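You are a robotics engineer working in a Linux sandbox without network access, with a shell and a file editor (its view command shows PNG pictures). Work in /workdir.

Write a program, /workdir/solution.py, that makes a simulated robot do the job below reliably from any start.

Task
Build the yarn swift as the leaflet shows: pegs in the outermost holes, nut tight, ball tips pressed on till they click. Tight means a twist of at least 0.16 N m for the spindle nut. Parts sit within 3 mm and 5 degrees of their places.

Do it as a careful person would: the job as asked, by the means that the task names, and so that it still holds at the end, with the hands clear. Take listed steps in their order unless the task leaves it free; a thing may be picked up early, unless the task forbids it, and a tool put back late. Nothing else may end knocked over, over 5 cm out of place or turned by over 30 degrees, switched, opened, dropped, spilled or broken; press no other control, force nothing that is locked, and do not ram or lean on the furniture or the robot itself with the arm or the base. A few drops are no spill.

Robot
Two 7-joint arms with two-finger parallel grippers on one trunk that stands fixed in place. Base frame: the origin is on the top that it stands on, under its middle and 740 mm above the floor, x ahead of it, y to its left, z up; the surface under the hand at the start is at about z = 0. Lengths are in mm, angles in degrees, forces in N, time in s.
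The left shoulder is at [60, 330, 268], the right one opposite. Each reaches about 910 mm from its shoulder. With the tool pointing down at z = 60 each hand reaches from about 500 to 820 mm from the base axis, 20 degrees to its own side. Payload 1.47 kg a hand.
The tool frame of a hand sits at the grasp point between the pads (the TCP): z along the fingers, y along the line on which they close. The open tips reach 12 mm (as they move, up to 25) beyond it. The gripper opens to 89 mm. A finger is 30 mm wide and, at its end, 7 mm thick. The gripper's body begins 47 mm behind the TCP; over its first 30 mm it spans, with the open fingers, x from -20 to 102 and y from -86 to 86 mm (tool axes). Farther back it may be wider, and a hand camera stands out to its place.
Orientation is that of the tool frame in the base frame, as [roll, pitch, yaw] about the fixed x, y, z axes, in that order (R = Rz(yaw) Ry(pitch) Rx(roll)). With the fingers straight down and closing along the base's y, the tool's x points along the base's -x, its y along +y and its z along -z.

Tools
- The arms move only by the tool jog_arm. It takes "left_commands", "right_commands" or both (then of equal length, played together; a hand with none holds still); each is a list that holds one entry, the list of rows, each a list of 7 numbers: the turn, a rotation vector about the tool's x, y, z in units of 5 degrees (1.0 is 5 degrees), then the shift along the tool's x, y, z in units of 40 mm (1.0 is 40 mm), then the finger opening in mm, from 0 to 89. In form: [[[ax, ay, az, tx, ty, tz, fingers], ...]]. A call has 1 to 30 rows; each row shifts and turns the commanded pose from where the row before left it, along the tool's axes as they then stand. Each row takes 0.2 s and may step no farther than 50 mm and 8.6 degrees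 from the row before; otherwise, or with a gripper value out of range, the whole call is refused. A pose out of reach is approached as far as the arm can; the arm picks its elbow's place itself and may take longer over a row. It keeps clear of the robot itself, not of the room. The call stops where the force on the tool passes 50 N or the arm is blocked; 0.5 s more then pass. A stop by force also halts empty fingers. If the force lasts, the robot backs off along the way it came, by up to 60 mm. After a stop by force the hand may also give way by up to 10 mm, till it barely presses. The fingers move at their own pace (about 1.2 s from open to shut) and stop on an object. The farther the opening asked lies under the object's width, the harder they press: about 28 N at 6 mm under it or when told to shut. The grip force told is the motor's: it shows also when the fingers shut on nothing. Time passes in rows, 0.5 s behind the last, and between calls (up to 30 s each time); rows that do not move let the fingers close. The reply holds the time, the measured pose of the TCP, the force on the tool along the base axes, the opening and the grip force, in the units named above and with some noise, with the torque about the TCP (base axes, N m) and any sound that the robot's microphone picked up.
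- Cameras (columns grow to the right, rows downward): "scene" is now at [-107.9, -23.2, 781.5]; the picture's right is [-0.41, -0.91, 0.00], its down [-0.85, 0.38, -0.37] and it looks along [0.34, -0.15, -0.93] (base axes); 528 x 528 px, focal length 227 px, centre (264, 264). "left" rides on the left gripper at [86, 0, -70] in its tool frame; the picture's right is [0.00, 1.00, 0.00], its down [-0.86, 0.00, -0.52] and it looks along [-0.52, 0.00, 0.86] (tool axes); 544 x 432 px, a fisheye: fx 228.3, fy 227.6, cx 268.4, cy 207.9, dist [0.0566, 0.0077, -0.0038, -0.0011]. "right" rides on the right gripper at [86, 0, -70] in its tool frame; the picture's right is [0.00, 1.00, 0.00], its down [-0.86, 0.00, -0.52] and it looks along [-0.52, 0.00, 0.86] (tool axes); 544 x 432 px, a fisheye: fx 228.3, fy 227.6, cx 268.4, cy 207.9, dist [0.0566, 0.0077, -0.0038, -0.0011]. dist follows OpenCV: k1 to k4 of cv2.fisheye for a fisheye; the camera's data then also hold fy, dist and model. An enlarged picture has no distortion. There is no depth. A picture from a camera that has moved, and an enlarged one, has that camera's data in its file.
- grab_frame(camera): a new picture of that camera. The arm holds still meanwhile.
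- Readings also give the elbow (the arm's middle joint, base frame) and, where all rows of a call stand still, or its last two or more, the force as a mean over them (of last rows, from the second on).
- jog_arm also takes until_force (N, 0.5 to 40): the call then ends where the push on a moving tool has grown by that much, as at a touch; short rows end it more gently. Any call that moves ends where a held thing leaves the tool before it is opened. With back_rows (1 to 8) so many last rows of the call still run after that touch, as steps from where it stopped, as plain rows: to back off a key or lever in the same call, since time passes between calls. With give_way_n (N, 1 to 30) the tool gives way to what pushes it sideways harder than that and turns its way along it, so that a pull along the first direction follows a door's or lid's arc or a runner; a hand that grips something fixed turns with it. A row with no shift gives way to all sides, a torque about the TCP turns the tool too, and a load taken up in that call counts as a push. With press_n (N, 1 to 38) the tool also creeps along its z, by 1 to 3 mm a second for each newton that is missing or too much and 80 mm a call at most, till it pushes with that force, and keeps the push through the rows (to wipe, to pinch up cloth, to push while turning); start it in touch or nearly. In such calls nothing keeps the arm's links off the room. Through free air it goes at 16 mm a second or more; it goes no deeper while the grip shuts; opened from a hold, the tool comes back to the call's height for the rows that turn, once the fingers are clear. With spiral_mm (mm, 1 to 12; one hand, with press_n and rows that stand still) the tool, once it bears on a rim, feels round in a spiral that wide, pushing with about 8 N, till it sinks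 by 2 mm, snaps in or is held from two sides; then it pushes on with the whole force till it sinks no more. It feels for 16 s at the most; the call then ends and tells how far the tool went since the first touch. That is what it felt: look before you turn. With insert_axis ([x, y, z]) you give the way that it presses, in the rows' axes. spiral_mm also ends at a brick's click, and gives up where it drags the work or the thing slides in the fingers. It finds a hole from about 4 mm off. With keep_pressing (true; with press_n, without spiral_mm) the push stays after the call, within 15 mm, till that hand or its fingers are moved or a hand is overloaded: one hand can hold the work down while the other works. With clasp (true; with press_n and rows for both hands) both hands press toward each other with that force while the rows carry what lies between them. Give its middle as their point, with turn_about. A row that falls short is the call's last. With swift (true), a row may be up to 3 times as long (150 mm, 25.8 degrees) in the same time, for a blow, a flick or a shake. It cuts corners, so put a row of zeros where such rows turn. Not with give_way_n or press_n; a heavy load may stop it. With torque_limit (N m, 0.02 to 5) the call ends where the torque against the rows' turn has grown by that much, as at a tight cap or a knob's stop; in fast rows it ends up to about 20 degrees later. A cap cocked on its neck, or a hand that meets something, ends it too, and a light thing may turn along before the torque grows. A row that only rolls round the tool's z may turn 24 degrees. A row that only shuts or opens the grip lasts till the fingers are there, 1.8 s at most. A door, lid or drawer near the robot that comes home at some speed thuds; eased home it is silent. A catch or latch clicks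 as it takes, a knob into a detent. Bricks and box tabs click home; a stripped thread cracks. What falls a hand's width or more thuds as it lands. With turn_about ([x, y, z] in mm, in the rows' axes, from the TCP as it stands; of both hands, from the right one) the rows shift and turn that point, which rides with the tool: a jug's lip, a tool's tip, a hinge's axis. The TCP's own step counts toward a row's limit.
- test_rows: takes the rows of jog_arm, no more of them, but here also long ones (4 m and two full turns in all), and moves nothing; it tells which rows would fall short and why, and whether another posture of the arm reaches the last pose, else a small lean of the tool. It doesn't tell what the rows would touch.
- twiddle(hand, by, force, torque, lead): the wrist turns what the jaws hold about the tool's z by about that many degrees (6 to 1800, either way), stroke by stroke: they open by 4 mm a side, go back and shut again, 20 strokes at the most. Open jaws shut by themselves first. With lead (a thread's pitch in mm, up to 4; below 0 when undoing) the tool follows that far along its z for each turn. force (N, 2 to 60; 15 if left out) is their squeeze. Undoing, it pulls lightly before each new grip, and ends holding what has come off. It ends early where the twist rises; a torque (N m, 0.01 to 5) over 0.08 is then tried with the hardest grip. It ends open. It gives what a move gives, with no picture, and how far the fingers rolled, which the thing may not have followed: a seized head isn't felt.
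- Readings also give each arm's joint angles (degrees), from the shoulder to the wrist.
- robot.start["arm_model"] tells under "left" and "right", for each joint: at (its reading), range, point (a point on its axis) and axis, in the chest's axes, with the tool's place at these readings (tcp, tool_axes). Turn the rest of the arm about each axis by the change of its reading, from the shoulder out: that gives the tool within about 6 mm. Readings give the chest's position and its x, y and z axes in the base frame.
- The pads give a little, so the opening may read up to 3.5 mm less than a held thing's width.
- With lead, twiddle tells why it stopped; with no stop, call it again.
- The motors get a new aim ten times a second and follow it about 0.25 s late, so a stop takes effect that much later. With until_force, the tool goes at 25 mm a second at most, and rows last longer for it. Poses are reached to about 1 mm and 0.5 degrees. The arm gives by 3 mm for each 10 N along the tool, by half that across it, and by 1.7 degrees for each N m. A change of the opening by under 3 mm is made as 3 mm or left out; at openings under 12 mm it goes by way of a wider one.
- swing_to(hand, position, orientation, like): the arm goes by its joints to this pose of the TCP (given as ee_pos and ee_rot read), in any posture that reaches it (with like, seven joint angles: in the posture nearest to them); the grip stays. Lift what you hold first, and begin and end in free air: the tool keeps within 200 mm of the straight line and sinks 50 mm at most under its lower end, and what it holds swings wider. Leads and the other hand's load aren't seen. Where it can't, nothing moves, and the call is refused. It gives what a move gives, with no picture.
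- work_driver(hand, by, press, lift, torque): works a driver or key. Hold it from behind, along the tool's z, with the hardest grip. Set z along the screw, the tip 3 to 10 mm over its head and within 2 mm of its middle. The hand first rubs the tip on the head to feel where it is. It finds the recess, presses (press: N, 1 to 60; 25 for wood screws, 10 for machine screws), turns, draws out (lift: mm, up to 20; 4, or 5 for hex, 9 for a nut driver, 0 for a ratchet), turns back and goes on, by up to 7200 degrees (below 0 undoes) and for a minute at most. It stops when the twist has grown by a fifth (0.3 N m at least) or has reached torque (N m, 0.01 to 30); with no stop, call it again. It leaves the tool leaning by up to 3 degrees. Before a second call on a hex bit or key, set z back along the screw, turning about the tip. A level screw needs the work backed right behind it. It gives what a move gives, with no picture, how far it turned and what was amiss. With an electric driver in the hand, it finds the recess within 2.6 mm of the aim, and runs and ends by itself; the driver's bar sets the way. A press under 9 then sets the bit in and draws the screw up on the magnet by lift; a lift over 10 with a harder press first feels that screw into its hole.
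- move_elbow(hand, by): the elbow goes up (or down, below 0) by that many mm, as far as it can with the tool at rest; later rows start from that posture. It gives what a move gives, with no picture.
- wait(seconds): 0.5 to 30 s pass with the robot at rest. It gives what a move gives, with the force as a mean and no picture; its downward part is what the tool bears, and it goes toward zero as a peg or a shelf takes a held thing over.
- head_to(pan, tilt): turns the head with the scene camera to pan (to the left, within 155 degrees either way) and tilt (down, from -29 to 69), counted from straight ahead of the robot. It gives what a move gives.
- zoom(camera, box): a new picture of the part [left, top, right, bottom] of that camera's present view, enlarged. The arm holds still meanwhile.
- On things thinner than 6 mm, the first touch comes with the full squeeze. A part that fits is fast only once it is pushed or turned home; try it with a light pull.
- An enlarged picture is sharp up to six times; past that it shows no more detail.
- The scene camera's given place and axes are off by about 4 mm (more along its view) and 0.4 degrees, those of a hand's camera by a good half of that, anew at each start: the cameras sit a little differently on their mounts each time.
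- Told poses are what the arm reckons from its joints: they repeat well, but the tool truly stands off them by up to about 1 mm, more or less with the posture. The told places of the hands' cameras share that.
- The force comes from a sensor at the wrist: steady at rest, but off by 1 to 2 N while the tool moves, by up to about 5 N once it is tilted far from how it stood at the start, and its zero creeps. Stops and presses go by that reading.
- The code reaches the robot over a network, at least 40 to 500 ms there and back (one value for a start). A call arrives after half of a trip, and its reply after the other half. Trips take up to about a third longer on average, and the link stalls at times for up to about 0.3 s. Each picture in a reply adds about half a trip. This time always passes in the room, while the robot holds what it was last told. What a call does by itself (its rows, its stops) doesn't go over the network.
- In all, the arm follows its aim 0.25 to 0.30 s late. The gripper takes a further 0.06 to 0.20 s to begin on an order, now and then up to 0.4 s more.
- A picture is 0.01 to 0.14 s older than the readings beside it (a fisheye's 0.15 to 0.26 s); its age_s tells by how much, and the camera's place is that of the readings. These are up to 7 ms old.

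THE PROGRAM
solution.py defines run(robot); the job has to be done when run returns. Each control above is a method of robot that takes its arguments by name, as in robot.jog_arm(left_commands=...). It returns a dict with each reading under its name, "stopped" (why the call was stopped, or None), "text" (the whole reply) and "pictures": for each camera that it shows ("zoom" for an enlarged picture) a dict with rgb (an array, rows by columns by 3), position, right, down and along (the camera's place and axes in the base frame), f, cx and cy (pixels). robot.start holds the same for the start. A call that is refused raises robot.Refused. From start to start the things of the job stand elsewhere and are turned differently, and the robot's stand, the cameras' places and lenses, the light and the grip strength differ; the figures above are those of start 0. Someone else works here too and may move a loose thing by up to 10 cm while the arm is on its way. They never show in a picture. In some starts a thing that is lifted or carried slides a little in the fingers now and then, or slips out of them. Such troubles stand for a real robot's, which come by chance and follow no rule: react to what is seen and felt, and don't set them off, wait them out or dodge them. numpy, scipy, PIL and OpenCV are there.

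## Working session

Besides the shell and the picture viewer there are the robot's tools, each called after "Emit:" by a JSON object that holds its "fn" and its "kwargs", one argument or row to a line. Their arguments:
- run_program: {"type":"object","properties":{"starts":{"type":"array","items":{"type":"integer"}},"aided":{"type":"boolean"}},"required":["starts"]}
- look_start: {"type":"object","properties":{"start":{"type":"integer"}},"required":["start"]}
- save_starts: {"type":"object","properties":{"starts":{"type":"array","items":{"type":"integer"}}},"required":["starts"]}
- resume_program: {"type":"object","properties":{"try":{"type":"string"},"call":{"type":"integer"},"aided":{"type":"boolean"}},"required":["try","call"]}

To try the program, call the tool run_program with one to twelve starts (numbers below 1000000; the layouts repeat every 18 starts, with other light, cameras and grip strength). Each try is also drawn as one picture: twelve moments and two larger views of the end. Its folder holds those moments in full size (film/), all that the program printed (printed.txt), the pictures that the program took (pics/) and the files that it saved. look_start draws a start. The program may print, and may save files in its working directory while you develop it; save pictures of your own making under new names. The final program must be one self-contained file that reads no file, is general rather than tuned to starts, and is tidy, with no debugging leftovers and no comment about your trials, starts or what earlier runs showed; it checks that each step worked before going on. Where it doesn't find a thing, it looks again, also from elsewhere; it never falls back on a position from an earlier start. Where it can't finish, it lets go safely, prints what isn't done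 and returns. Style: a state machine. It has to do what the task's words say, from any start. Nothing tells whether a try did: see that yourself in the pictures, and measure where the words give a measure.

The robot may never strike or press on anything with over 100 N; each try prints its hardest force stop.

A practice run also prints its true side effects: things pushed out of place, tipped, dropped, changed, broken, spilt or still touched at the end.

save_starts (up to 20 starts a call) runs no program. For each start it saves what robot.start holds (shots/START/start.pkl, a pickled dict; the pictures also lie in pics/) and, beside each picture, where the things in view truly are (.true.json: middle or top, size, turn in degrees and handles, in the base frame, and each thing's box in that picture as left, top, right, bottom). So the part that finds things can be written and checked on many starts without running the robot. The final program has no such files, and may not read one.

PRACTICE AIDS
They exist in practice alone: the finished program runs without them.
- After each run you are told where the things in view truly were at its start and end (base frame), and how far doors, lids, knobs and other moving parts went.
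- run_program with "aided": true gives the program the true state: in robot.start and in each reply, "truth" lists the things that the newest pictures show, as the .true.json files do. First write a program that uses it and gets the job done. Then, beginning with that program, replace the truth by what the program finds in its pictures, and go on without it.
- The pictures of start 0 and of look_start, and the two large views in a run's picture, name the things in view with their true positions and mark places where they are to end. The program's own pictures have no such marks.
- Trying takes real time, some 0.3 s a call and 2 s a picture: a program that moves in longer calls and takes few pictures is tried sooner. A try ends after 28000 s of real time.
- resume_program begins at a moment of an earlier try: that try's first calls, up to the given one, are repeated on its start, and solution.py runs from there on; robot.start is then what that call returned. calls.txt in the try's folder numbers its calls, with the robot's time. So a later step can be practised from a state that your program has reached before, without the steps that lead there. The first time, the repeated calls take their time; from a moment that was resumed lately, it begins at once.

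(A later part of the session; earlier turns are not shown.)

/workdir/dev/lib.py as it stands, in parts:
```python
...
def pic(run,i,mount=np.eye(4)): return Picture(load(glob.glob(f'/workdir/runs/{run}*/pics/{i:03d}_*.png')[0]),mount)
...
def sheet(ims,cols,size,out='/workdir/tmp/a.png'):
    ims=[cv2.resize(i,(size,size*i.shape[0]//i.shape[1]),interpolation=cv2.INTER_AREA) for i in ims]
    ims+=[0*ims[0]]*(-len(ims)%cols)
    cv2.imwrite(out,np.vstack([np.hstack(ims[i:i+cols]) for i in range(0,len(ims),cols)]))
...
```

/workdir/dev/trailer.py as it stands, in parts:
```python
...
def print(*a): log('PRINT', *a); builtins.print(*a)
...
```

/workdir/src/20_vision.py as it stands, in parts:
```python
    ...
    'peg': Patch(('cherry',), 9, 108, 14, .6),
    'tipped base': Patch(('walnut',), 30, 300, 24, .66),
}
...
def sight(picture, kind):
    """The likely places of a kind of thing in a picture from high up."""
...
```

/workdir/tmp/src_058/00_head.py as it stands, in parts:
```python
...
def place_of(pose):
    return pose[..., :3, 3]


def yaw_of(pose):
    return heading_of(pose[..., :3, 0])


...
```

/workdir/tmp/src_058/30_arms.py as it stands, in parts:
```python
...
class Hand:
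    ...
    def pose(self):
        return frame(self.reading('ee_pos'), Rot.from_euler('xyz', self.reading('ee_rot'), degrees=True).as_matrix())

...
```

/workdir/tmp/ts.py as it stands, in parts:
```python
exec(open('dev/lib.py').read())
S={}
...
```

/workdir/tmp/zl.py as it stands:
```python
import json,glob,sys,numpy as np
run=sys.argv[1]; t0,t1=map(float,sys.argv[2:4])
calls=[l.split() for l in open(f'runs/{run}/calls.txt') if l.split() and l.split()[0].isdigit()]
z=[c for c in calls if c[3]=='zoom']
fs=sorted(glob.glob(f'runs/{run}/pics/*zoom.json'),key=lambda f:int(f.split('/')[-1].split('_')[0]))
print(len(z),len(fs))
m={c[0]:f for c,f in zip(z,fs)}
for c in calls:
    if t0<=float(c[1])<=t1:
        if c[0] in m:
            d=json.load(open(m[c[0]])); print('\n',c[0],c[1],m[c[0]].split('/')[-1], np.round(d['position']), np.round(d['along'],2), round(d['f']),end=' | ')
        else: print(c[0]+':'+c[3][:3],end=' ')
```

```bash
cd /workdir && python3 tmp/zl.py 058_start168 95 230 | cut -c1-200; echo; python3 tmp/zl.py 058_start163 95 330 | cut -c1-200; sed -n 1,70p src/40_room.py; sed -n 172,232p src/40_room.py
```

```text
72 72
47:jog 48:jog 49:jog 50:jog 51:jog 
 52 101.2 067_zoom.json [437. 165.  97.] [-0.5  -0.11 -0.86] 784 | 
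 53 101.6 068_zoom.json [437. 164.  97.] [-0.5  -0.11 -0.86] 339 | 54:jog 55:jog 56:swi 57:jog 58:jog 59:jog 60:swi 
 61 113.8 078_zoom.json [396. -20. 500.] [-0.52  0.   -0.86] 290 | 62:swi 63:swi 
 64 120.9 082_zoom.json [ 338. -808.  500.] [-0.52  0.   -0.86] 290 | 65:swi 
 66 124.0 084_zoom.json [ 337. -479.  500.] [-0.52  0.   -0.86] 290 | 67:swi 68:swi 
 69 128.0 088_zoom.json [ 337. -139.  500.] [-0.52  0.   -0.86] 290 | 70:swi 71:swi 72:swi 73:swi 
 74 136.8 094_zoom.json [335. 190. 499.] [-0.52 -0.   -0.86] 290 | 75:jog 76:swi 77:swi 78:swi 
 79 148.3 100_zoom.json [ 322. -226.  270.] [-0.31 -0.42 -0.85] 1694 | 
 80 149.0 101_zoom.json [ 322. -226.  270.] [-0.31 -0.42 -0.85] 290 | 81:swi 82:swi 83:swi 84:jog 
 85 162.2 108_zoom.json [355. -40. 164.] [ 0.    0.72 -0.69] 583 | 86:jog 87:jog 88:swi 
 89 167.5 112_zoom.json [396.  61. 500.] [-0.52  0.   -0.86] 290 | 90:swi 91:swi 92:swi 
 93 175.6 117_zoom.json [ 466. -679.  500.] [-0.52 -0.   -0.86] 290 | 94:swi 
 95 178.5 119_zoom.json [ 467. -390.  500.] [-0.52 -0.   -0.86] 290 | 96:swi 
 97 180.8 122_zoom.json [467. -99. 500.] [-0.52 -0.   -0.86] 290 | 98:swi 99:swi 100:swi 101:swi 
 102 189.9 127_zoom.json [465. 190. 500.] [-0.51  0.   -0.86] 290 | 103:jog 104:swi 105:swi 106:swi 
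 107 202.6 133_zoom.json [ 320. -227.  270.] [-0.3  -0.42 -0.86] 1691 | 
 108 203.2 134_zoom.json [ 320. -227.  270.] [-0.3  -0.42 -0.86] 290 | 109:swi 110:swi 111:swi 112:jog 
 113 217.5 140_zoom.json [329. -36. 164.] [ 0.19  0.7  -0.69] 583 | 114:jog 115:jog 116:swi 
 117 222.9 145_zoom.json [396.  62. 500.] [-0.52  0.   -0.86] 290 | 118:swi 119:swi 

152 152
41:swi 42:swi 43:jog 
 44 100.9 058_zoom.json [-24. 775. 166.] [ 0.51 -0.08 -0.86] 754 | 45:jog 46:jog 47:jog 48:jog 49:jog 50:jog 51:jog 52:jog 
 53 115.8 069_zoom.json [-27. 776.  96.] [ 0.51 -0.08 -0.86] 780 | 
 54 116.4 070_zoom.json [-27. 776.  96.] [ 0.51 -0.08 -0.86] 340 | 55:jog 56:jog 57:jog 58:jog 59:jog 60:swi 
 61 130.4 079_zoom.json [396. 763. 500.] [-0.52  0.   -0.85] 290 | 62:jog 63:swi 
 64 137.7 083_zoom.json [343. 313. 269.] [-0.42  0.31 -0.85] 1691 | 
 65 138.6 084_zoom.json [343. 313. 269.] [-0.42  0.31 -0.85] 290 | 66:swi 67:swi 68:jog 
 69 146.9 089_zoom.json [-25. 780. 166.] [ 0.51 -0.09 -0.86] 752 | 70:jog 71:jog 72:jog 73:jog 74:swi 
 75 160.5 096_zoom.json [396. 765. 500.] [-0.52  0.   -0.86] 290 | 76:jog 77:swi 
 78 166.9 100_zoom.json [344. 313. 270.] [-0.42  0.3  -0.86] 1691 | 
 79 167.8 101_zoom.json [344. 313. 270.] [-0.42  0.3  -0.86] 290 | 80:swi 81:swi 82:jog 
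 83 175.8 106_zoom.json [-45. 815. 167.] [ 0.51 -0.09 -0.86] 752 | 84:jog 85:jog 86:swi 
 87 183.1 110_zoom.json [395. 780. 500.] [-0.52  0.   -0.86] 290 | 88:jog 89:swi 
 90 189.6 114_zoom.json [343. 312. 270.] [-0.42  0.31 -0.86] 1691 | 
 91 190.6 115_zoom.json [344. 313. 270.] [-0.42  0.31 -0.86] 290 | 92:swi 93:swi 94:jog 
 95 198.4 120_zoom.json [-46. 815. 166.] [ 0.51 -0.09 -0.86] 752 | 96:jog 97:jog 98:swi 
 99 205.6 125_zoom.json [396. 780. 500.] [-0.52  0.   -0.86] 290 | 100:swi 101:swi 
 102 211.7 128_zoom.json [ 338. -219.  500.] [-0.52  0.   -0.86] 290 | 103:swi 104:swi 105:swi 
 106 218.8 133_zoom.json [336. 110. 500.] [-0.52 -0.   -0.86] 290 | 107:swi 108:swi 
 109 224.1 136_zoom.json [336. 449. 500.] [-0.52  0.   -0.86] 290 | 110:swi 
 111 227.0 138_zoom.json [335. 780. 500.] [-0.52  0.   -0.86] 290 | 112:jog 113:swi 
 114 236.2 142_zoom.json [343. 312. 270.] [-0.42  0.3  -0.86] 1691 | 
 115 237.2 143_zoom.json [343. 312. 270.] [-0.42  0.3  -0.86] 290 | 116:swi 117:swi 118:jog 
 119 247.3 148_zoom.json [-61. 814. 166.] [ 0.51 -0.09 -0.86] 754 | 120:jog 121:jog 122:jog 123:jog 124:jog 125:jog 
 126 258.8 156_zoom.json [-67. 816.  97.] [ 0.51 -0.09 -0.86] 780 | 
 127 259.5 157_zoom.json [-67. 816.  97.] [ 0.51 -0.09 -0.86] 340 | 128:jog 129:jog 130:swi 131:swi 
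 132 269.3 162_zoom.json [364. 486. 242.] [-0.31 -0.41 -0.86] 792 | 
 133 270.0 163_zoom.json [364. 486. 242.] [-0.3  -0.41 -0.86] 343 | 134:jog 135:jog 136:jog 137:jog 138:jog 139:jog 140:jog 141:jog 
 142 293.3 174_zoom.json [365. 488. 234.] [-0.31 -0.42 -0.86] 1514 | 
 143 294.1 175_zoom.json [365. 488. 234.] [-0.31 -0.42 -0.85] 1145 | 144:swi 145:swi 146:swi 147:jog 
 148 303.1 180_zoom.json [ 390. -243.  174.] [-0.34  0.59 -0.73] 1125 | 149:jog 150:jog 151:jog 152:jog 153:jog 154:jog 155:jog 156:jog 
 157 317.3 190_zoom.json [ 392. -242.  105.] [-0.34  0.59 -0.73] 726 | 158:jog 159:jog 160:swi 
 161 325.6 195_zoom.json [375. 378. 281.] [-0.67 -0.1  -0.73] 725 | 
 162 326.4 196_zoom.json [375. 378. 281.] [-0.67 -0.1  -0.73] 1632 | 163:jog 164:jog 


# ---------------------------------------------------------------- keeping clear of things

# A box about a pose; radius rounds its upright edges outward and pad all of them.
Obstacle = namedtuple('Obstacle', 'pose half radius pad', defaults=(0., 0.))
TABLE_FAR, WALL_GAP = 750., 85.
# Nearer than this to the other arm, or to a shoulder's column, the robot may refuse a move.
ARM_GAP, COLUMN_GAP = 64., 16.
LEAFLET_SLANT, LEAFLET_LEAN = 305., 30.


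def post(x, y, radius, bottom, top):
    return Obstacle(frame((x, y, (bottom + top) / 2)), (0, 0, (top - bottom) / 2), radius)


MAST = [post(0, 0, 52, 0, 98), Obstacle(nudge([-72, 0, 450, 0, -4.6, 0]), (0, 0, 380), 34.)]


def obstacles_of(name, pose):
    kind = KINDS[name]
    if name == 'leaflet':
        sheet = pose @ nudge([0, 0, 0, -LEAFLET_LEAN, 0, 0]) @ frame((0, 0, LEAFLET_SLANT / 2))
        return [Obstacle(sheet, (kind.length / 2, 2, LEAFLET_SLANT / 2)),
                Obstacle(pose @ frame((0, 230, kind.top / 2)), (kind.length / 2, 80, kind.top / 2))]
    middle, half = pose @ frame((0, 0, (kind.bottom + kind.top) / 2)), (kind.top - kind.bottom) / 2
    if not kind.length:
        return [Obstacle(middle, (0, 0, half), kind.width / 2)]
    found = [Obstacle(middle, (kind.length / 2, kind.width / 2, half))]
    if name == 'base':
        found.append(Obstacle(pose @ frame((0, 0, SPINDLE_TOP / 2)), (0, 0, SPINDLE_TOP / 2), 4.))
    return found


def gaps(obstacles, balls):
    """The least distance between the obstacles and each row of balls (x, y, z, radius)."""
    centres = balls[..., :3].reshape(-1, 3).T
    least = np.full(centres.shape[1], 999.)
    for o in obstacles:
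        x, y, z = abs(o.pose[:3, :3].T @ (centres - place_of(o.pose)[:, None])) - np.reshape(o.half, (3, 1))
        side = np.sqrt(np.maximum(x, 0) ** 2 + np.maximum(y, 0) ** 2) + np.minimum(np.maximum(x, y), 0) - o.radius
        gap = np.sqrt(np.maximum(side, 0) ** 2 + np.maximum(z, 0) ** 2) + np.minimum(np.maximum(side, z), 0)
        least = np.minimum(least, gap - o.pad)
    return (least.reshape(balls.shape[:-1]) - balls[..., 3]).min(-1)


def placed(poses, balls):
    """Balls given in a frame, at each of that frame's poses."""
    centres = balls[:, :3] @ np.swapaxes(poses[..., :3, :3], -1, -2) + place_of(poses)[..., None, :]
    return np.concatenate([centres, np.broadcast_to(balls[:, 3:], centres.shape[:-1] + (1,))], -1)


def part_balls(name):
    kind = KINDS[name]
    if kind.length:
        end = (kind.length - kind.width) / 2 + 4
        return np.array([(x, 0, kind.top / 2, kind.width / 2) for x in np.linspace(-end, end, int(end / 10))])
    heights = np.arange(kind.bottom + 7, kind.top, 14) if name == 'peg' else [kind.top / 2]
    return np.array([(0, 0, z, kind.width / 2) for z in heights])


def gripper_balls(opening):
    pad, tip, knuckle = opening / 2, tip_reach(opening), 33 + .43 * opening
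    half = [(x, pad + 3.5, tip - 4, 4) for x in (-11, 0, 11)]
    half += [(x, pad + 6, tip - back, 6.5) for x in (-9, 9) for back in (15, 27)]
    half += [(0, pad + 16, -14, 15), (0, knuckle, -34, 16), (0, 28, -64, 20), (0, 16, -112, 34), (-34, 8, -92, 20)]
    middle = [(0, 0, -66, 19), (50, 0, -80, 18), (86, 0, -72, 20), (0, 0, -160, 44)]
    return np.array(half + [(x, -y, z, r) for x, y, z, r in half] + middle)


    def obstacles(self, hand, without=()):
        """Everything that a hand's arm has to keep clear of, but the table."""
        found = self.walls() + MAST + [column._replace(pad=COLUMN_GAP - self.leeway) for column in self.columns()]
        for other in self.hands:
            if other is not hand:
                upper, rest, tool = arm_balls(other.chain, other.joints[None])
                balls = np.vstack([upper[0], rest[0], placed(tool[0], gripper_balls(other.opening)[-8:])])
                found += [Obstacle(frame(ball[:3]), (0, 0, 0), 0., ball[3] + ARM_GAP - self.leeway) for ball in balls]
        return found + self.shapes(part for part in self.parts if part is not hand.load and part not in without)

    def clearance(self, hand, q, obstacles, tool_balls):
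        """How far the arm, with these balls at its tool, keeps from the obstacles and from itself."""
        upper, rest, tool = arm_balls(hand.chain, q)
        carried = placed(tool, tool_balls)
        apart = norm(carried[:, :, None, :3] - upper[:, None, :, :3]) - carried[:, :, None, 3] - upper[:, None, :, 3]
        return np.minimum.reduce([gaps(obstacles, np.hstack([rest, carried])), apart.min((1, 2)),
                                  gaps(self.walls(), upper) + self.MARGIN])

    def route(self, hand, start, goal, obstacles, tool_balls):
        """Joint angles to swing through, one after the other, from start to goal; or None."""
        obstacles = obstacles + [Obstacle(frame((0, 0, -500)), (2000, 2000, 500))]
        ends = hand.chain.forward(np.stack([start, goal]))[2]
        vias = [raised(end, by) for end in ends for by in (40, 90, 150, 220)]
        vias += [shifted(end, (by, 0, by / 2)) for end in ends for by in (70, 150)]
        vias += [raised(end @ frame(UP * ahead), by) for end in ends if end[2, 2] > -.95
                 for ahead, by in ((60, 70), (-50, 15), (-120, 40))]
        foot = hand.chain.shoulder * [1, 1, 0]
        for share in (0, .5, 1):
            pose = hand.chain.forward((start + (goal - start) * share)[None])[2][0]
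            out = unit(place_of(pose) * [1, 1, 0] - foot)
            vias += [frame(foot + out * radius + UP * z, pose[:3, :3])
                     for radius in (240, 340, 440) for z in (200, 290, 380)]
        q, ok = hand.chain.inverse(np.array(vias))
        q = np.vstack([q[ok], *hand.trail])

        def clearance(joints):
            return self.clearance(hand, joints, obstacles, tool_balls)

        for margin in (self.MARGIN, self.MARGIN / 3):
            path = shortest_way(hand.chain, np.vstack([start, goal, q[clearance(q) > margin]]), clearance, margin)
            if path is not None:
                return path
        return None

    def travel(self, hand, goal):
        """Swings a hand, with what it holds, to a pose in free air."""
        q, ok = hand.chain.inverse(goal)
        obstacles, balls = self.obstacles(hand), gripper_balls(hand.width)
        free = ok[0] and self.clearance(hand, q, obstacles, balls)[0] > -5
        if hand.load:
            balls = np.vstack([balls, placed(hand.load_pose, part_balls(hand.load.name))])
        path = self.route(hand, hand.joints, q[0], obstacles, balls) if free else None
        if path is None:
            raise Trouble(f'the {hand.name} hand has no free way to {place_of(goal).round()}')
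        stops, hand.trail = [], [hand.joints, *path]
        for a, b in zip(hand.trail, path):
            count = 1 + int(abs(b - a)[0] / 75)
            stops += [a + (b - a) * (k + 1) / count for k in range(count)]
        for joints in stops[:-1]:
            hand.swing(hand.chain.forward(joints[None])[2][0], joints)
        hand.swing(goal, stops[-1])
```

```bash
cd /workdir && cat > tmp/v3.py <<'EOF'
exec(open('dev/lib.py').read())
ims=[]
for run,ids in (('058_start168',(78,94,108,112,127,140)),('058_start163',(89,96,106,110,138,148))):
  for i in ids:
    P=pic(run,i)
    if P.pose[2,3]>400: print(run,i,[(k,round(x.score,2),place_of(x.pose)[:2].round().tolist(),round(float(yaw_of(x.pose)))) for k in ('foot','tipped base') for x in sight(P,k)])
    im=cv2.resize(P.rgb.astype(np.uint8)[...,::-1].copy(),(544,544)); cv2.putText(im,run[-3:]+' '+str(i),(4,26),0,.9,(0,255,255),2); ims.append(im)
sheet(ims,3,420)
EOF
python3 tmp/v3.py; cat tmp/drops.py
```

```text
058_start168 78 [('foot', 1.48, [271.0, -297.0], 54), ('foot', 0.83, [211.0, -90.0], 8), ('foot', 0.8, [352.0, 61.0], 178), ('tipped base', 1.0, [271.0, -290.0], 53), ('tipped base', 0.91, [353.0, 61.0], 178)]
058_start168 94 [('foot', 0.96, [346.0, -65.0], 8), ('foot', 0.9, [352.0, 53.0], 178), ('tipped base', 0.9, [352.0, 63.0], 178)]
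058_start168 112 [('foot', 1.35, [269.0, -298.0], 54), ('foot', 0.9, [352.0, 55.0], 178), ('foot', 0.83, [348.0, -69.0], 9), ('tipped base', 1.0, [271.0, -287.0], 54), ('tipped base', 0.9, [353.0, 59.0], 178)]
058_start168 127 [('foot', 0.9, [351.0, 53.0], 178), ('foot', 0.86, [348.0, -64.0], 8), ('tipped base', 0.9, [354.0, 64.0], 178)]
058_start163 96 [('foot', 1.2, [88.0, 790.0], 170), ('foot', 0.89, [341.0, 565.0], 8), ('foot', 0.76, [288.0, 645.0], 175), ('foot', 0.7, [176.0, 438.0], 145), ('tipped base', 0.74, [115.0, 790.0], 169), ('tipped base', 0.7, [128.0, 778.0], 167)]
058_start163 110 [('foot', 1.21, [88.0, 790.0], 170), ('foot', 0.9, [340.0, 565.0], 8), ('foot', 0.78, [288.0, 645.0], 175), ('tipped base', 0.74, [115.0, 790.0], 169), ('tipped base', 0.7, [130.0, 777.0], 168)]
058_start163 138 [('foot', 1.23, [87.0, 791.0], 170), ('foot', 0.82, [342.0, 566.0], 8), ('tipped base', 0.74, [94.0, 793.0], 168)]
import re,glob,sys
for f in sorted(glob.glob('runs/0*/log.txt')):
    L=open(f).read().split('\n')
    for i,l in enumerate(L):
        if 'left the tool' in l and re.match(r'\s+\d+ \d+s',l) or l.startswith('TROUBLE') and 'has left the fingers' in l:
            st=[x for x in L[:i] if x.startswith('STATE')][-1].split()
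            pos=re.findall(r'\[([^\]]*)\]',l)
            prev=[x for x in L[:i] if 'fitted sup' in x or 'measure sup' in x]
            nxt=[x for x in L[i:] if re.search(r'fitted sup 0\.[5-9]',x)]
            g=lambda x:re.sub(r'\s+',' ',re.findall(r'at \[([^\]]*)\]',x)[0])
            print(f[5:16],st[1],st[5],' '.join(st[6:]),'| from',prev and g(prev[-1]),'| hand',pos and re.sub(r'\s+',' ',pos[0]),'| next',nxt and g(nxt[0]))
```

View /workdir/tmp/a.png

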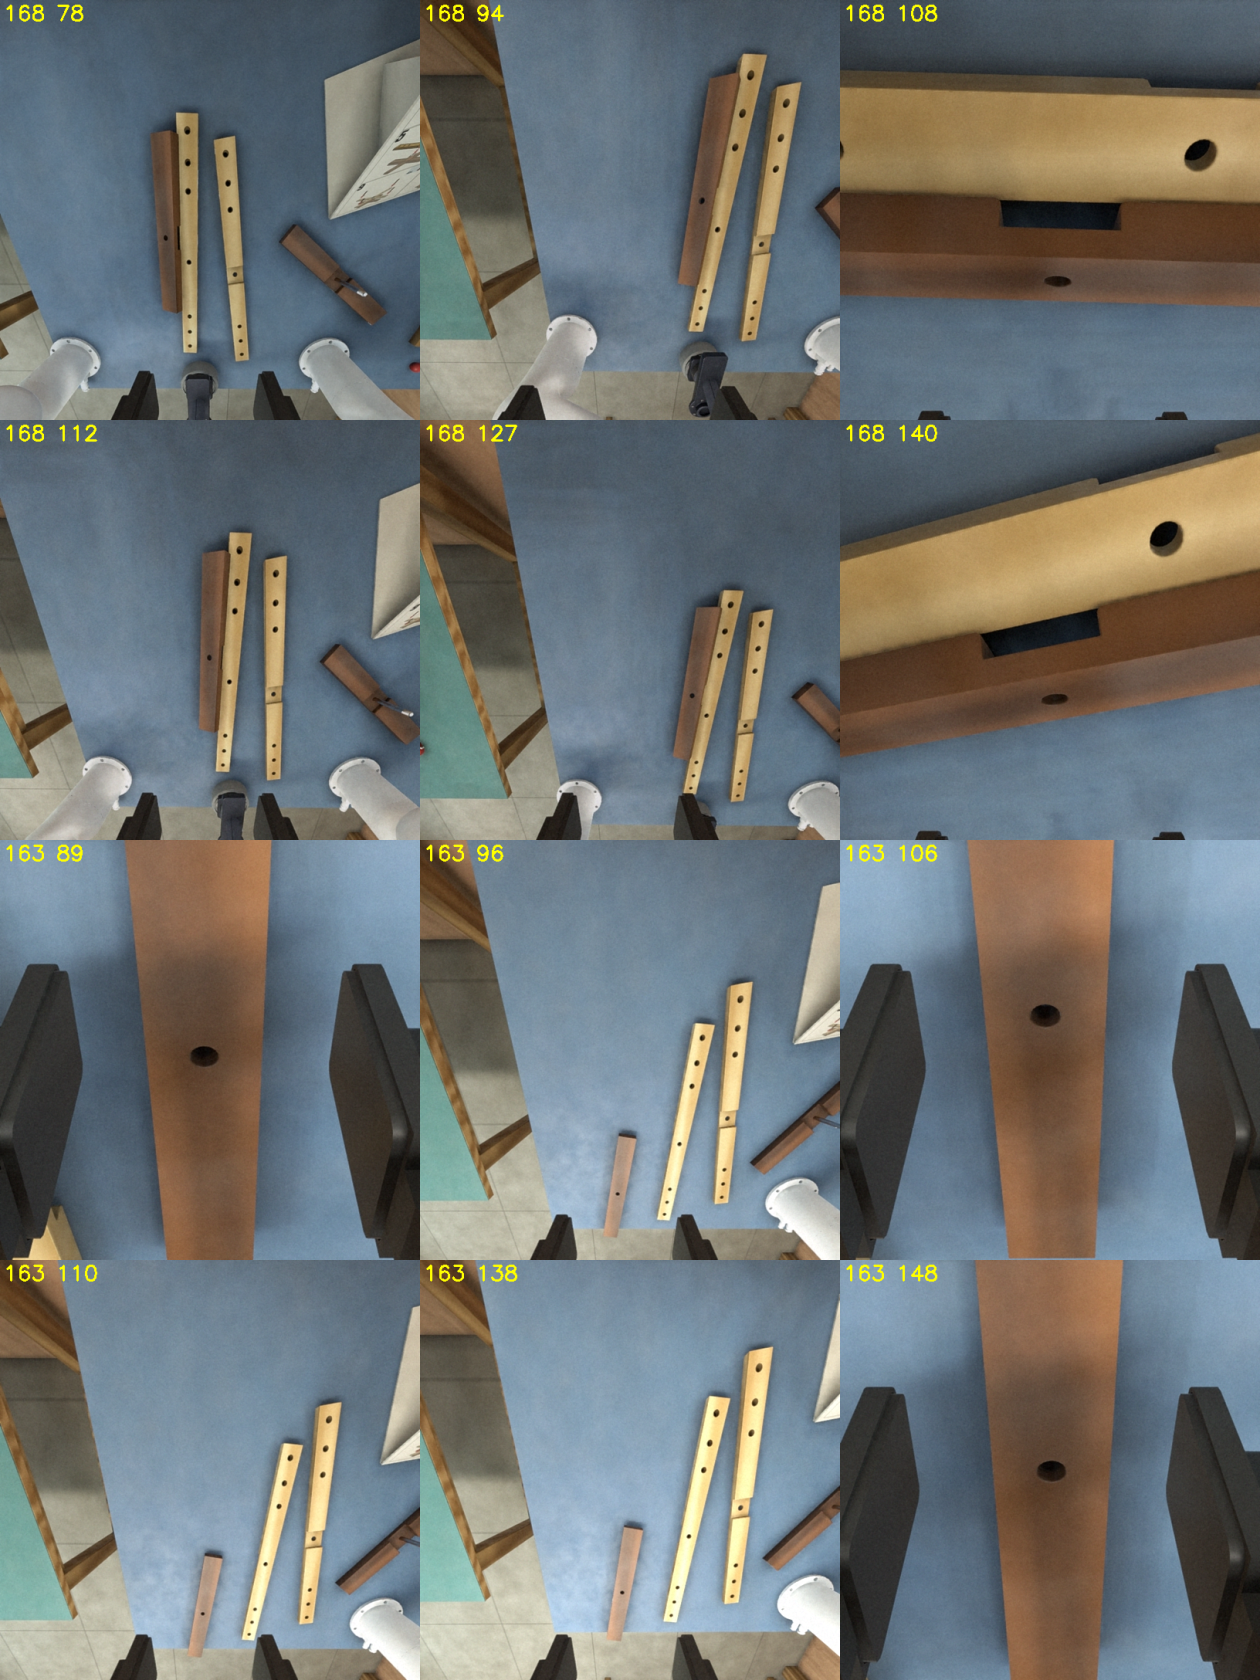

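```bash
cd /workdir && python3 tmp/drops.py | cut -c1-150; for f in runs/0{49,53,57,58}_*/printed.txt; do n=$(grep -c "left the tool\|left the fingers" $f); [ $n -gt 0 ] && echo $f $n; done
```

```text
014_start16 bring 2 spacer | from  352.5 -634. 0.  | hand  388.6 -589.5 157.6 | next []
029_start16 bring 0 base | from  236.7 -237.7 0.  | hand  237.8 -236.2 155.6 | next []
029_start2/ pick 1 foot | from 296.4 132.9 0.  | hand 231.4 153.6 95.5 | next 294.7 134.8 0. 
029_start2/ pick 1 foot | from 294.7 134.8 0.  | hand 232.8 162.8 54.1 | next 294.6 138.8 0. 
033_start19 pick 5 upper arm | from 218.9 646.2 1.6 | hand 263.2 642.5 48.4 | next 210.9 646.2 1.8
033_start19 bring 6 washer | from  124.5 -157.3 0.  | hand 288.3 316.2 192.2 | next 256.5 228.1 0. 
033_start21 pick 7 nut | from  28.2 -172.7 0.  | hand  33.2 -169.6 99.1 | next []
033_start30 pick 1 foot | from 234. 237.2 0.1 | hand 301.7 242.6 50.4 | next  296.7 -667.7 0. 
033_start35 bring 4 lower arm | from 193.6 463.7 4.9 | hand 262.6 477.1 98.2 | next 199.2 465.2 4.6
036_start36 bring 14 ball | from  50.5 -612. 0.  | hand  183.3 -625.5 166.5 | next  158. -558. 0.
036_start39 pick 0 base | from 245.9 303.5 -1.5 | hand 252.4 302.3 156.1 | next 243.2 305.2 -1.8
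036_start42 pick 1 foot | from 285.7 130.2 0.7 | hand 352.3 145.1 50.5 | next 285.3 131.4 0.6
036_start43 pick 2 spacer | from  342.6 -623.1 0.  | hand  342.4 -623.2 72.7 | next  346.6 -623.8 0. 
036_start43 bring 14 ball | from  188.4 -597.7 0.  | hand  333. -531.3 207.8 | next  159.6 -655.1 0. 
036_start45 bring 6 washer | from  112.8 -140.7 0.  | hand 320.8 112.3 200.3 | next []
036_start49 bring 5 upper arm | from 208.4 607.9 3.2 | hand 382.3 587. 207.2 | next 270.4 612.1 3.4
036_start53 bring 7 nut | from  -7.4 -174. 0.  | hand 121.9 1.6 180.  | next  284.4 -195.2 0. 
036_start53 bring 7 nut | from  -7.4 -174. 0.  | hand  280.4 -165.8 107.8 | next  284.4 -195.2 0. 
037_start56 pick 2 spacer | from  333.5 -760.9 0.  | hand  332.9 -760.9 74.3 | next  331.3 -753.4 0. 
037_start58 bring 12 ball | from  -17.3 -694.7 0.  | hand  246.1 -714.6 202.6 | next  168.3 -691.3 0. 
037_start63 pick 1 foot | from 203.1 717.3 1.2 | hand 135.1 715.9 96.5 | next 196.6 725.5 0.5
037_start63 pick 7 nut | from 195.2 -42.4 0.  | hand 194.9 -42.2 49.7 | next 194.8 -41.7 0. 
037_start64 pick 6 washer | from  44.8 -220.4 0.  | hand  44.5 -216.2 33.6 | next  42.3 -230. 0. 
037_start64 pick 6 washer | from  42.3 -230. 0.  | hand  41.3 -226.3 39.4 | next  43.1 -238. 0. 
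037_start64 pick 6 washer | from  43.1 -238. 0.  | hand  43.4 -234.2 40.6 | next []
037_start65 thread_on 2 spacer | from  280.3 -181.7 0.  | hand 286.7 255.1 135.7 | next []
037_start65 bring 2 spacer | from  280.3 -181.7 0.  | hand 343.1 -47.3 191.3 | next []
039_start54 pick 1 foot | from 248.4 240.7 1.6 | hand 316.5 243.1 96.  | next 249.5 240.9 1.6
039_start66 pick 3 washer | from  235.6 -647.6 0.  | hand  235.4 -647.7 49.9 | next  235.4 -647.1 0. 
039_start68 bring 1 foot | from 166. 735.4 1.7 | hand 214. 692.4 143.5 | next 195.6 713.7 2.3
039_start70 pick 7 nut | from  16.5 -562. 0.  | hand  16. -561.8 98.  | next  -41.2 -603.7 0. 
040_start83 bring 4 lower arm | from 217.5 540.2 2.6 | hand 318.8 464. 131.1 | next 253.1 498.1 2.7
042_start89 slide_home 2 spacer | from  356.5 -215.1 0.  | hand [] | next 480.6 439.4 0. 
042_start96 bring 1 foot | from 285.9 130.6 0.5 | hand 402.8 41.1 193.2 | next  351.2 -741.8 0. 
042_start98 pick 4 lower arm | from 317.4 538.8 2.6 | hand 361.3 534.3 69.8 | next 318.2 534.9 2.4
048_start10 bring 1 foot | from 235.1 238.1 1.3 | hand 306.5 188. 139.5 | next 244. 205.3 1.8
048_start10 pick 7 nut | from 121.3 29. -0.  | hand 120.9 28.4 90.7 | next 330.9 360.1 0. 
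048_start10 bring 5 upper arm | from 219.8 646.2 2.  | hand 349.8 598.2 199.3 | next 270. 607.9 2.1
051_start12 pick 7 nut | from 118.5 71.2 -0.  | hand 118.7 71.6 68.  | next 118.4 71.8 0. 
051_start13 pick 2 spacer | from 276.6 -23.6 0.  | hand 280.8 -25.6 100.3 | next 420.1 181.8 0. 
051_start13 pick 6 washer | from 270. 0.2 0.  | hand 269.8 0.8 96.  | next 271.6 4.2 0. 
056_start10 pick 1 foot | from 185.6 759.8 1.1 | hand 119.3 773.3 25.  | next 114.4 804.1 1.2
056_start10 pick 1 foot | from 114.4 804.1 1.2 | hand  48. 820.8 90.5 | next 110.5 810.4 1.3
runs/049_start119/printed.txt 1
runs/049_start121/printed.txt 1
runs/053_start135/printed.txt 1
runs/053_start137/printed.txt 1
runs/053_start141/printed.txt 1
runs/057_start148/printed.txt 1
runs/057_start156/printed.txt 3
runs/058_start161/printed.txt 1
runs/058_start163/printed.txt 1
runs/058_start164/printed.txt 2
runs/058_start166/printed.txt 2
runs/058_start168/printed.txt 1
```

```bash
cd /workdir && cat dev/trailer.py tmp/e_040.py; cat tmp/mock.py
```

```text
# ======== development wrapper
import builtins, pickle, io, base64, zlib, time, traceback, os
np.set_printoptions(precision=1, suppress=True, linewidth=200)
_log = open('log.txt', 'w')
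def log(*a): builtins.print(*a, file=_log, flush=True)
def print(*a): log('PRINT', *a); builtins.print(*a)
_G = globals(); _N = {'calls': 0, 'fits': 0, 'sheet': []}
class _Proxy:
    def __init__(s, r): s._r = r; s.start = r.start; s.Refused = r.Refused
    def __getattr__(s, name):
        def f(**k):
            _N['calls'] += 1
            h = k.get('hand') or k.get('camera') or ('left' if 'left_commands' in k else 'right')
            try: o = getattr(s._r, name)(**k)
            except s.Refused as e: log(' ', _N['calls'], name, 'REFUSED', e); raise
            if name in ('zoom', 'grab_frame'): return o
            ex = {a: b for a, b in k.items() if 'commands' not in a and a not in ('hand', 'position', 'orientation', 'like')}
            g = lambda w: np.array(o[h + '_' + w])
            txt = [l for l in o['text'].split('\n') if l.strip() and not l.startswith(('left_', 'right_', 'chest', 'head pan', 'time_s', 'right joints', 'left joints'))]
            log(' ', _N['calls'], '%.0fs' % o['time_s'], name[:5], h[0], len(k[h + '_commands'][0]) if name == 'jog_arm' else '', ex or '', g('ee_pos'), g('ee_rot'), 'F', g('contact_force'), 'T', (g('ft_torque') * 100).round().astype(int), 'w', g('width'), g('finger_force'), *[t[:22] if 'changed by as much' in t else t for t in txt])
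            return o
        return f
class _P(pickle.Pickler):
    def persistent_id(s, o):
        if isinstance(o, _Proxy): return 'robot'
        if isinstance(o, type) and _G.get(o.__name__) is o: return o.__name__
class _U(pickle.Unpickler):
    def persistent_load(s, i): return s.robot if i == 'robot' else _G[i]
def _draw(p, solids, pose, text):
    im = p.rgb.astype(np.uint8)[..., ::-1].copy()
    for u in Trace(p, solids, pose).pixels: cv2.circle(im, tuple(int(v * 16) for v in u), 24, (0, 255, 0), -1, cv2.LINE_AA, 4)
    cv2.putText(im, text, (4, 28), 0, .9, (0, 255, 255), 2); return im
_fit = fit
def fit(pictures, solids, guess, spread, search, *k):
    r = _fit(pictures, solids, guess, spread, search, *k); _N['fits'] += 1
    who = traceback.extract_stack()[-2].name
    if who.startswith('<'): who = traceback.extract_stack()[-3].name
    log('  fit', _N['fits'], who, 'sup %.2f' % r.support, 'n', len(r.traces[0].points), 'at', place_of(r.pose), 'd', place_of(inv(guess) @ r.pose), turn_between(guess, r.pose))
    cv2.imwrite('fit_%03d.jpg' % _N['fits'], _draw(pictures[0], solids, r.pose, '%d %s %.2f' % (_N['fits'], who, r.support)))
    _FITS.append((_N['fits'], _N['calls'], [(p.told, p.pose, p.gripper) for p in pictures], guess, r.pose, spread, search, [(type(x).__name__, tuple(x)) for x in solids])); pickle.dump(_FITS, open('fits.pkl', 'wb'))
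    return r
_FITS = []
_shows = shows
def shows(*a):
    r = _shows(*a); log('  shows %.2f' % r); return r
_fit_mount = fit_mount
def fit_mount(*a):
    m, p = _fit_mount(*a); log('  mount', place_of(m), (turn_between(np.eye(4), m) * 10), 'body', place_of(p), yaw_of(p)); return m, p
_follow = Push.follow
def _f(s, poses):
    _follow(s, poses); log('     push F %.1f h %.1f' % (s.force, s.height), np.array(s.drift), 'rock' if traceback.extract_stack()[-2].name == 'rock' else '')
Push.follow = _f
def _wrap(name):
    f = getattr(Job, name)
    def g(self):
        if not _N.get('depth'):
            b = io.BytesIO(); _P(b).dump((self, name)); open('state_%04d.pkl' % _N['calls'], 'wb').write(b.getvalue())
        log('STATE', name, 'call', _N['calls'], 'built', len(self.built), self.part.name if self.part else '')
        try: return f(self)
        except Trouble as t: log('TROUBLE', t); raise
    g.__name__ = name; setattr(Job, name, g)
import inspect, re
for _n in _STATES: _wrap(_n)
_run = run
def run(robot):
    r = _Proxy(robot)
    try:
        if _RESUME:
            u = _U(io.BytesIO(zlib.decompress(base64.b64decode(_RESUME[1])))); u.robot = r; job, name = u.load(); _N['calls'] = _RESUME[0]
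            if 'experiment' in _G: return experiment(job, name)
            if hasattr(job, 'run'): return job.run(getattr(job, name))
            state = getattr(job, name)
            while state: state = state()
        else: _run(r)
    except Exception:
        log(traceback.format_exc()); builtins.print(traceback.format_exc()[-400:])


def _run(robot):
    import random
    random.seed(int(robot.start['pictures']['scene']['rgb'].sum()))
    job = Job(robot); done = set()
    def once(tag, p):
        key = (tag, len(job.built))
        if key in done: return False
        done.add(key); return random.random() < p
    _bring = Job.bring; which = random.choice([8, 9, 10, 11])
    def bring(s):
        n = len(s.built)
        if n == which and once('peg', .9) or n == 0 and once('base', .5):
            h = s.hand; way = (place_of(s.move.put) - place_of(s.move.pick)) * [1, 1, 0]
            at = place_of(s.move.pick) + way * random.uniform(0, .4)
            try: s.send(h, frame((*at[:2], 190), h.aim[:3, :3]))
            except Trouble: pass
            log('EXP let go'); h.opening = 40.; h.jog([shifted(h.aim, unit(way + [1, 0, 0]) * 20 * k) for k in range(1, 6)]); raise Trouble('released')
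        return _bring(s)
    Job.bring = bring
    job.run(job.survey)
# kinematic stand-in for the robot, to shake out slips of the pen; injects random troubles
exec(open('dev/lib.py').read())
import traceback,random
class Mock:
    class Refused(Exception): pass
    def __init__(s,st,p): s.start=pickle.load(open(f'shots/{st}/start.pkl','rb')); s.r={k:v for k,v in s.start.items() if k!='pictures'}; s.p=p; s.n=0
    def set(s,n,P,q=None):
        h=s.H[n]; s.r[n+'_ee_pos']=place_of(P); s.r[n+'_ee_rot']=Rot.from_matrix(P[:3,:3]).as_euler('xyz',degrees=True)
        if q is None:
            q,ok=h.chain.inverse(P); q=q[0]
            if not ok[0]: print('   out of reach',n,place_of(P).round(),q.round(),traceback.extract_stack()[-6].name,traceback.extract_stack()[-5].name)
        s.r[n+'_joint angles']=q
    def out(s,stopped=None,**k): s.n+=1; return dict(s.r,stopped=stopped,text='',**k)
    def swing_to(s,hand,position,orientation,like): s.set(hand,frame(position,Rot.from_euler('xyz',orientation,degrees=True).as_matrix()),np.array(like)); return s.out()
    def jog_arm(s,left_commands=None,right_commands=None,**o):
        n='left' if left_commands else 'right'; rows=np.array((left_commands or right_commands)[0]); assert 1<=len(rows)<=30
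        P=s.H[n].aim
        for r in rows:
            assert norm(r[3:6])*40<=50 and norm(r[:3])*5<=8.6,r
            P=P@nudge([*(r[3:6]*40),*(r[:3]*5)])
        s.set(n,P); w=rows[-1,6]; j=s.job; who=[f.name for f in traceback.extract_stack()]
        if w>0: s.r[n+'_width'],s.r[n+'_finger_force']=w,0
        elif 'close_on_part' in who: s.r[n+'_width'],s.r[n+'_finger_force']=j.move.width-1,26
        elif s.r[n+'_finger_force']<1 or s.H[n].load and random.random()<s.p/10: s.r[n+'_width'],s.r[n+'_finger_force']=0,20
        if 'tighten' in who: s.r[n+'_ft_torque']=[0,0,s.r[n+'_ft_torque'][2]+.05]
        return s.out('touch' if 'drag' in who and o.get('until_force')==3 else None)
    def twiddle(s,hand,**k): s.set(hand,s.job.move.put); s.r[hand+'_width'],s.r[hand+'_finger_force']=38,0; return s.out('tight')
    def zoom(s,camera,box):
        T=s.H[camera].pose@s.H[camera].eye
        return s.out(pictures={'zoom':dict(rgb=np.zeros((8,8,3)),position=place_of(T),right=T[:3,0],down=T[:3,1],along=T[:3,2],f=900,cx=272,cy=272)})
def mock(st,p=0,seed=0):
    global fit_rest,fit,shows,fit_mount,turn_of,best_fit,sight,table_sides
    random.seed(seed); truth=fake_room(st); m=Mock(st,p); job=Job.__new__(Job)
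    table_sides=lambda pics:truth.table_sides
    job.__init__(m); m.H={h.name:h for h in job.hands}; m.job=job
    fit=lambda pics,sol,g,*a:Fit(g,.9 if random.random()>p else .1,[]); fit_mount=lambda a,b,g:(np.eye(4),g); turn_of=lambda a,b:random.uniform(-12,8)*(not job.squarings); best_fit=lambda f:next(iter(f))
    def fit_rest(pic,part):
        if part.fallen or getattr(part,'tossed',0)==len(part.misses): return Fit(part.pose,.9,[])
        part.tossed=len(part.misses); t=random.choice(RESTS[part.name]); print('   tossed',part.name,t)
        return Fit(part.ground@upright((0,0,0),random.uniform(0,360)*(not part.kind.length))@resting(part.name,t),.9,[])
    def shows(pic,sol,pose): return .9 if not (isinstance(sol[0],Notch) or sol is SPINDLE) or job.part.name in('base','lower arm') else .1
    def sight(pic,kind): return [Sighting(1.3,q.pose) for q in truth.parts if q.kind.patch==kind!='peg']+[Sighting(1.3,upright((random.uniform(100,450),random.uniform(-500,400),0),random.uniform(0,360)))]*(kind=='peg')
    f=Push.__dict__.get('_f',Push.follow); Push._f=f
    def follow(s,poses):
        f(s,poses); s.force=max(0,(12-s.lead[2])*.9); s.height=max(s.lead[2]*1.0,0); s.drift=[0,0]
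        if job.part.name=='ball' and s.force>12: s.hand.clicked=True
    Push.follow=follow
    job.run(job.survey); print(st,seed,'built',len(job.built),'calls',m.n,flush=True)
_travel=Room.travel
def travel(room,h,goal):
    q,ok=h.chain.inverse(goal); c=room.clearance(h,q,room.obstacles(h),gripper_balls(h.width))[0]
    if c<0: print('   tight goal %.0f'%c,h.name,place_of(goal).round(),traceback.extract_stack()[-3].name)
    _travel(room,h,goal)
Room.travel=travel
if __name__=='__main__':
    for a in sys.argv[2:]: mock(int(a),float(sys.argv[1]),int(a))
```

```bash
cd /workdir && wc -l src/*.py && diff -r src tmp/src_058 | head -60 && ls runs | tail -15
```

```text
   116 src/00_head.py
   181 src/10_parts.py
   335 src/20_vision.py
   294 src/30_arms.py
   232 src/40_room.py
   305 src/50_plan.py
   740 src/60_job.py
  2203 total
diff -r src/20_vision.py tmp/src_058/20_vision.py
18,19c18
< # What is added to a pixel's values before their log is taken, and the green from which it may be burnt out.
< BLACK, BURNT = 6, 205
---
> BLACK = 6
64c63
<         tones = self.tones(2)[::4, ::4][self.rgb[::4, ::4, 1] < BURNT]
---
>         tones = self.tones(2)[::4, ::4].reshape(-1, 3)
165,170c164,165
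<     blue = np.zeros(ground.shape[:2], bool)
<     for picture in pictures:
<         tones, table = sample(picture.tones(.8), picture.project(ground)), picture.table_tone()
<         dull = tones[..., 2] < min(table[2] + .5, math.log(BURNT))
<         blue |= dull & (likeness(tones, table, 'table') > .6)
<     rows = ys[blue.sum(1) >= 8]
---
>     blue = np.max([likeness(sample(p.tones(.8), p.project(ground)), p.table_tone(), 'table') for p in pictures], 0)
>     rows = ys[np.sum(blue > .6, 1) >= 8]
057_start155
057_start156
057_start157
058_start158
058_start159
058_start160
058_start161
058_start162
058_start163
058_start164
058_start165
058_start166
058_start167
058_start168
058_start173
```

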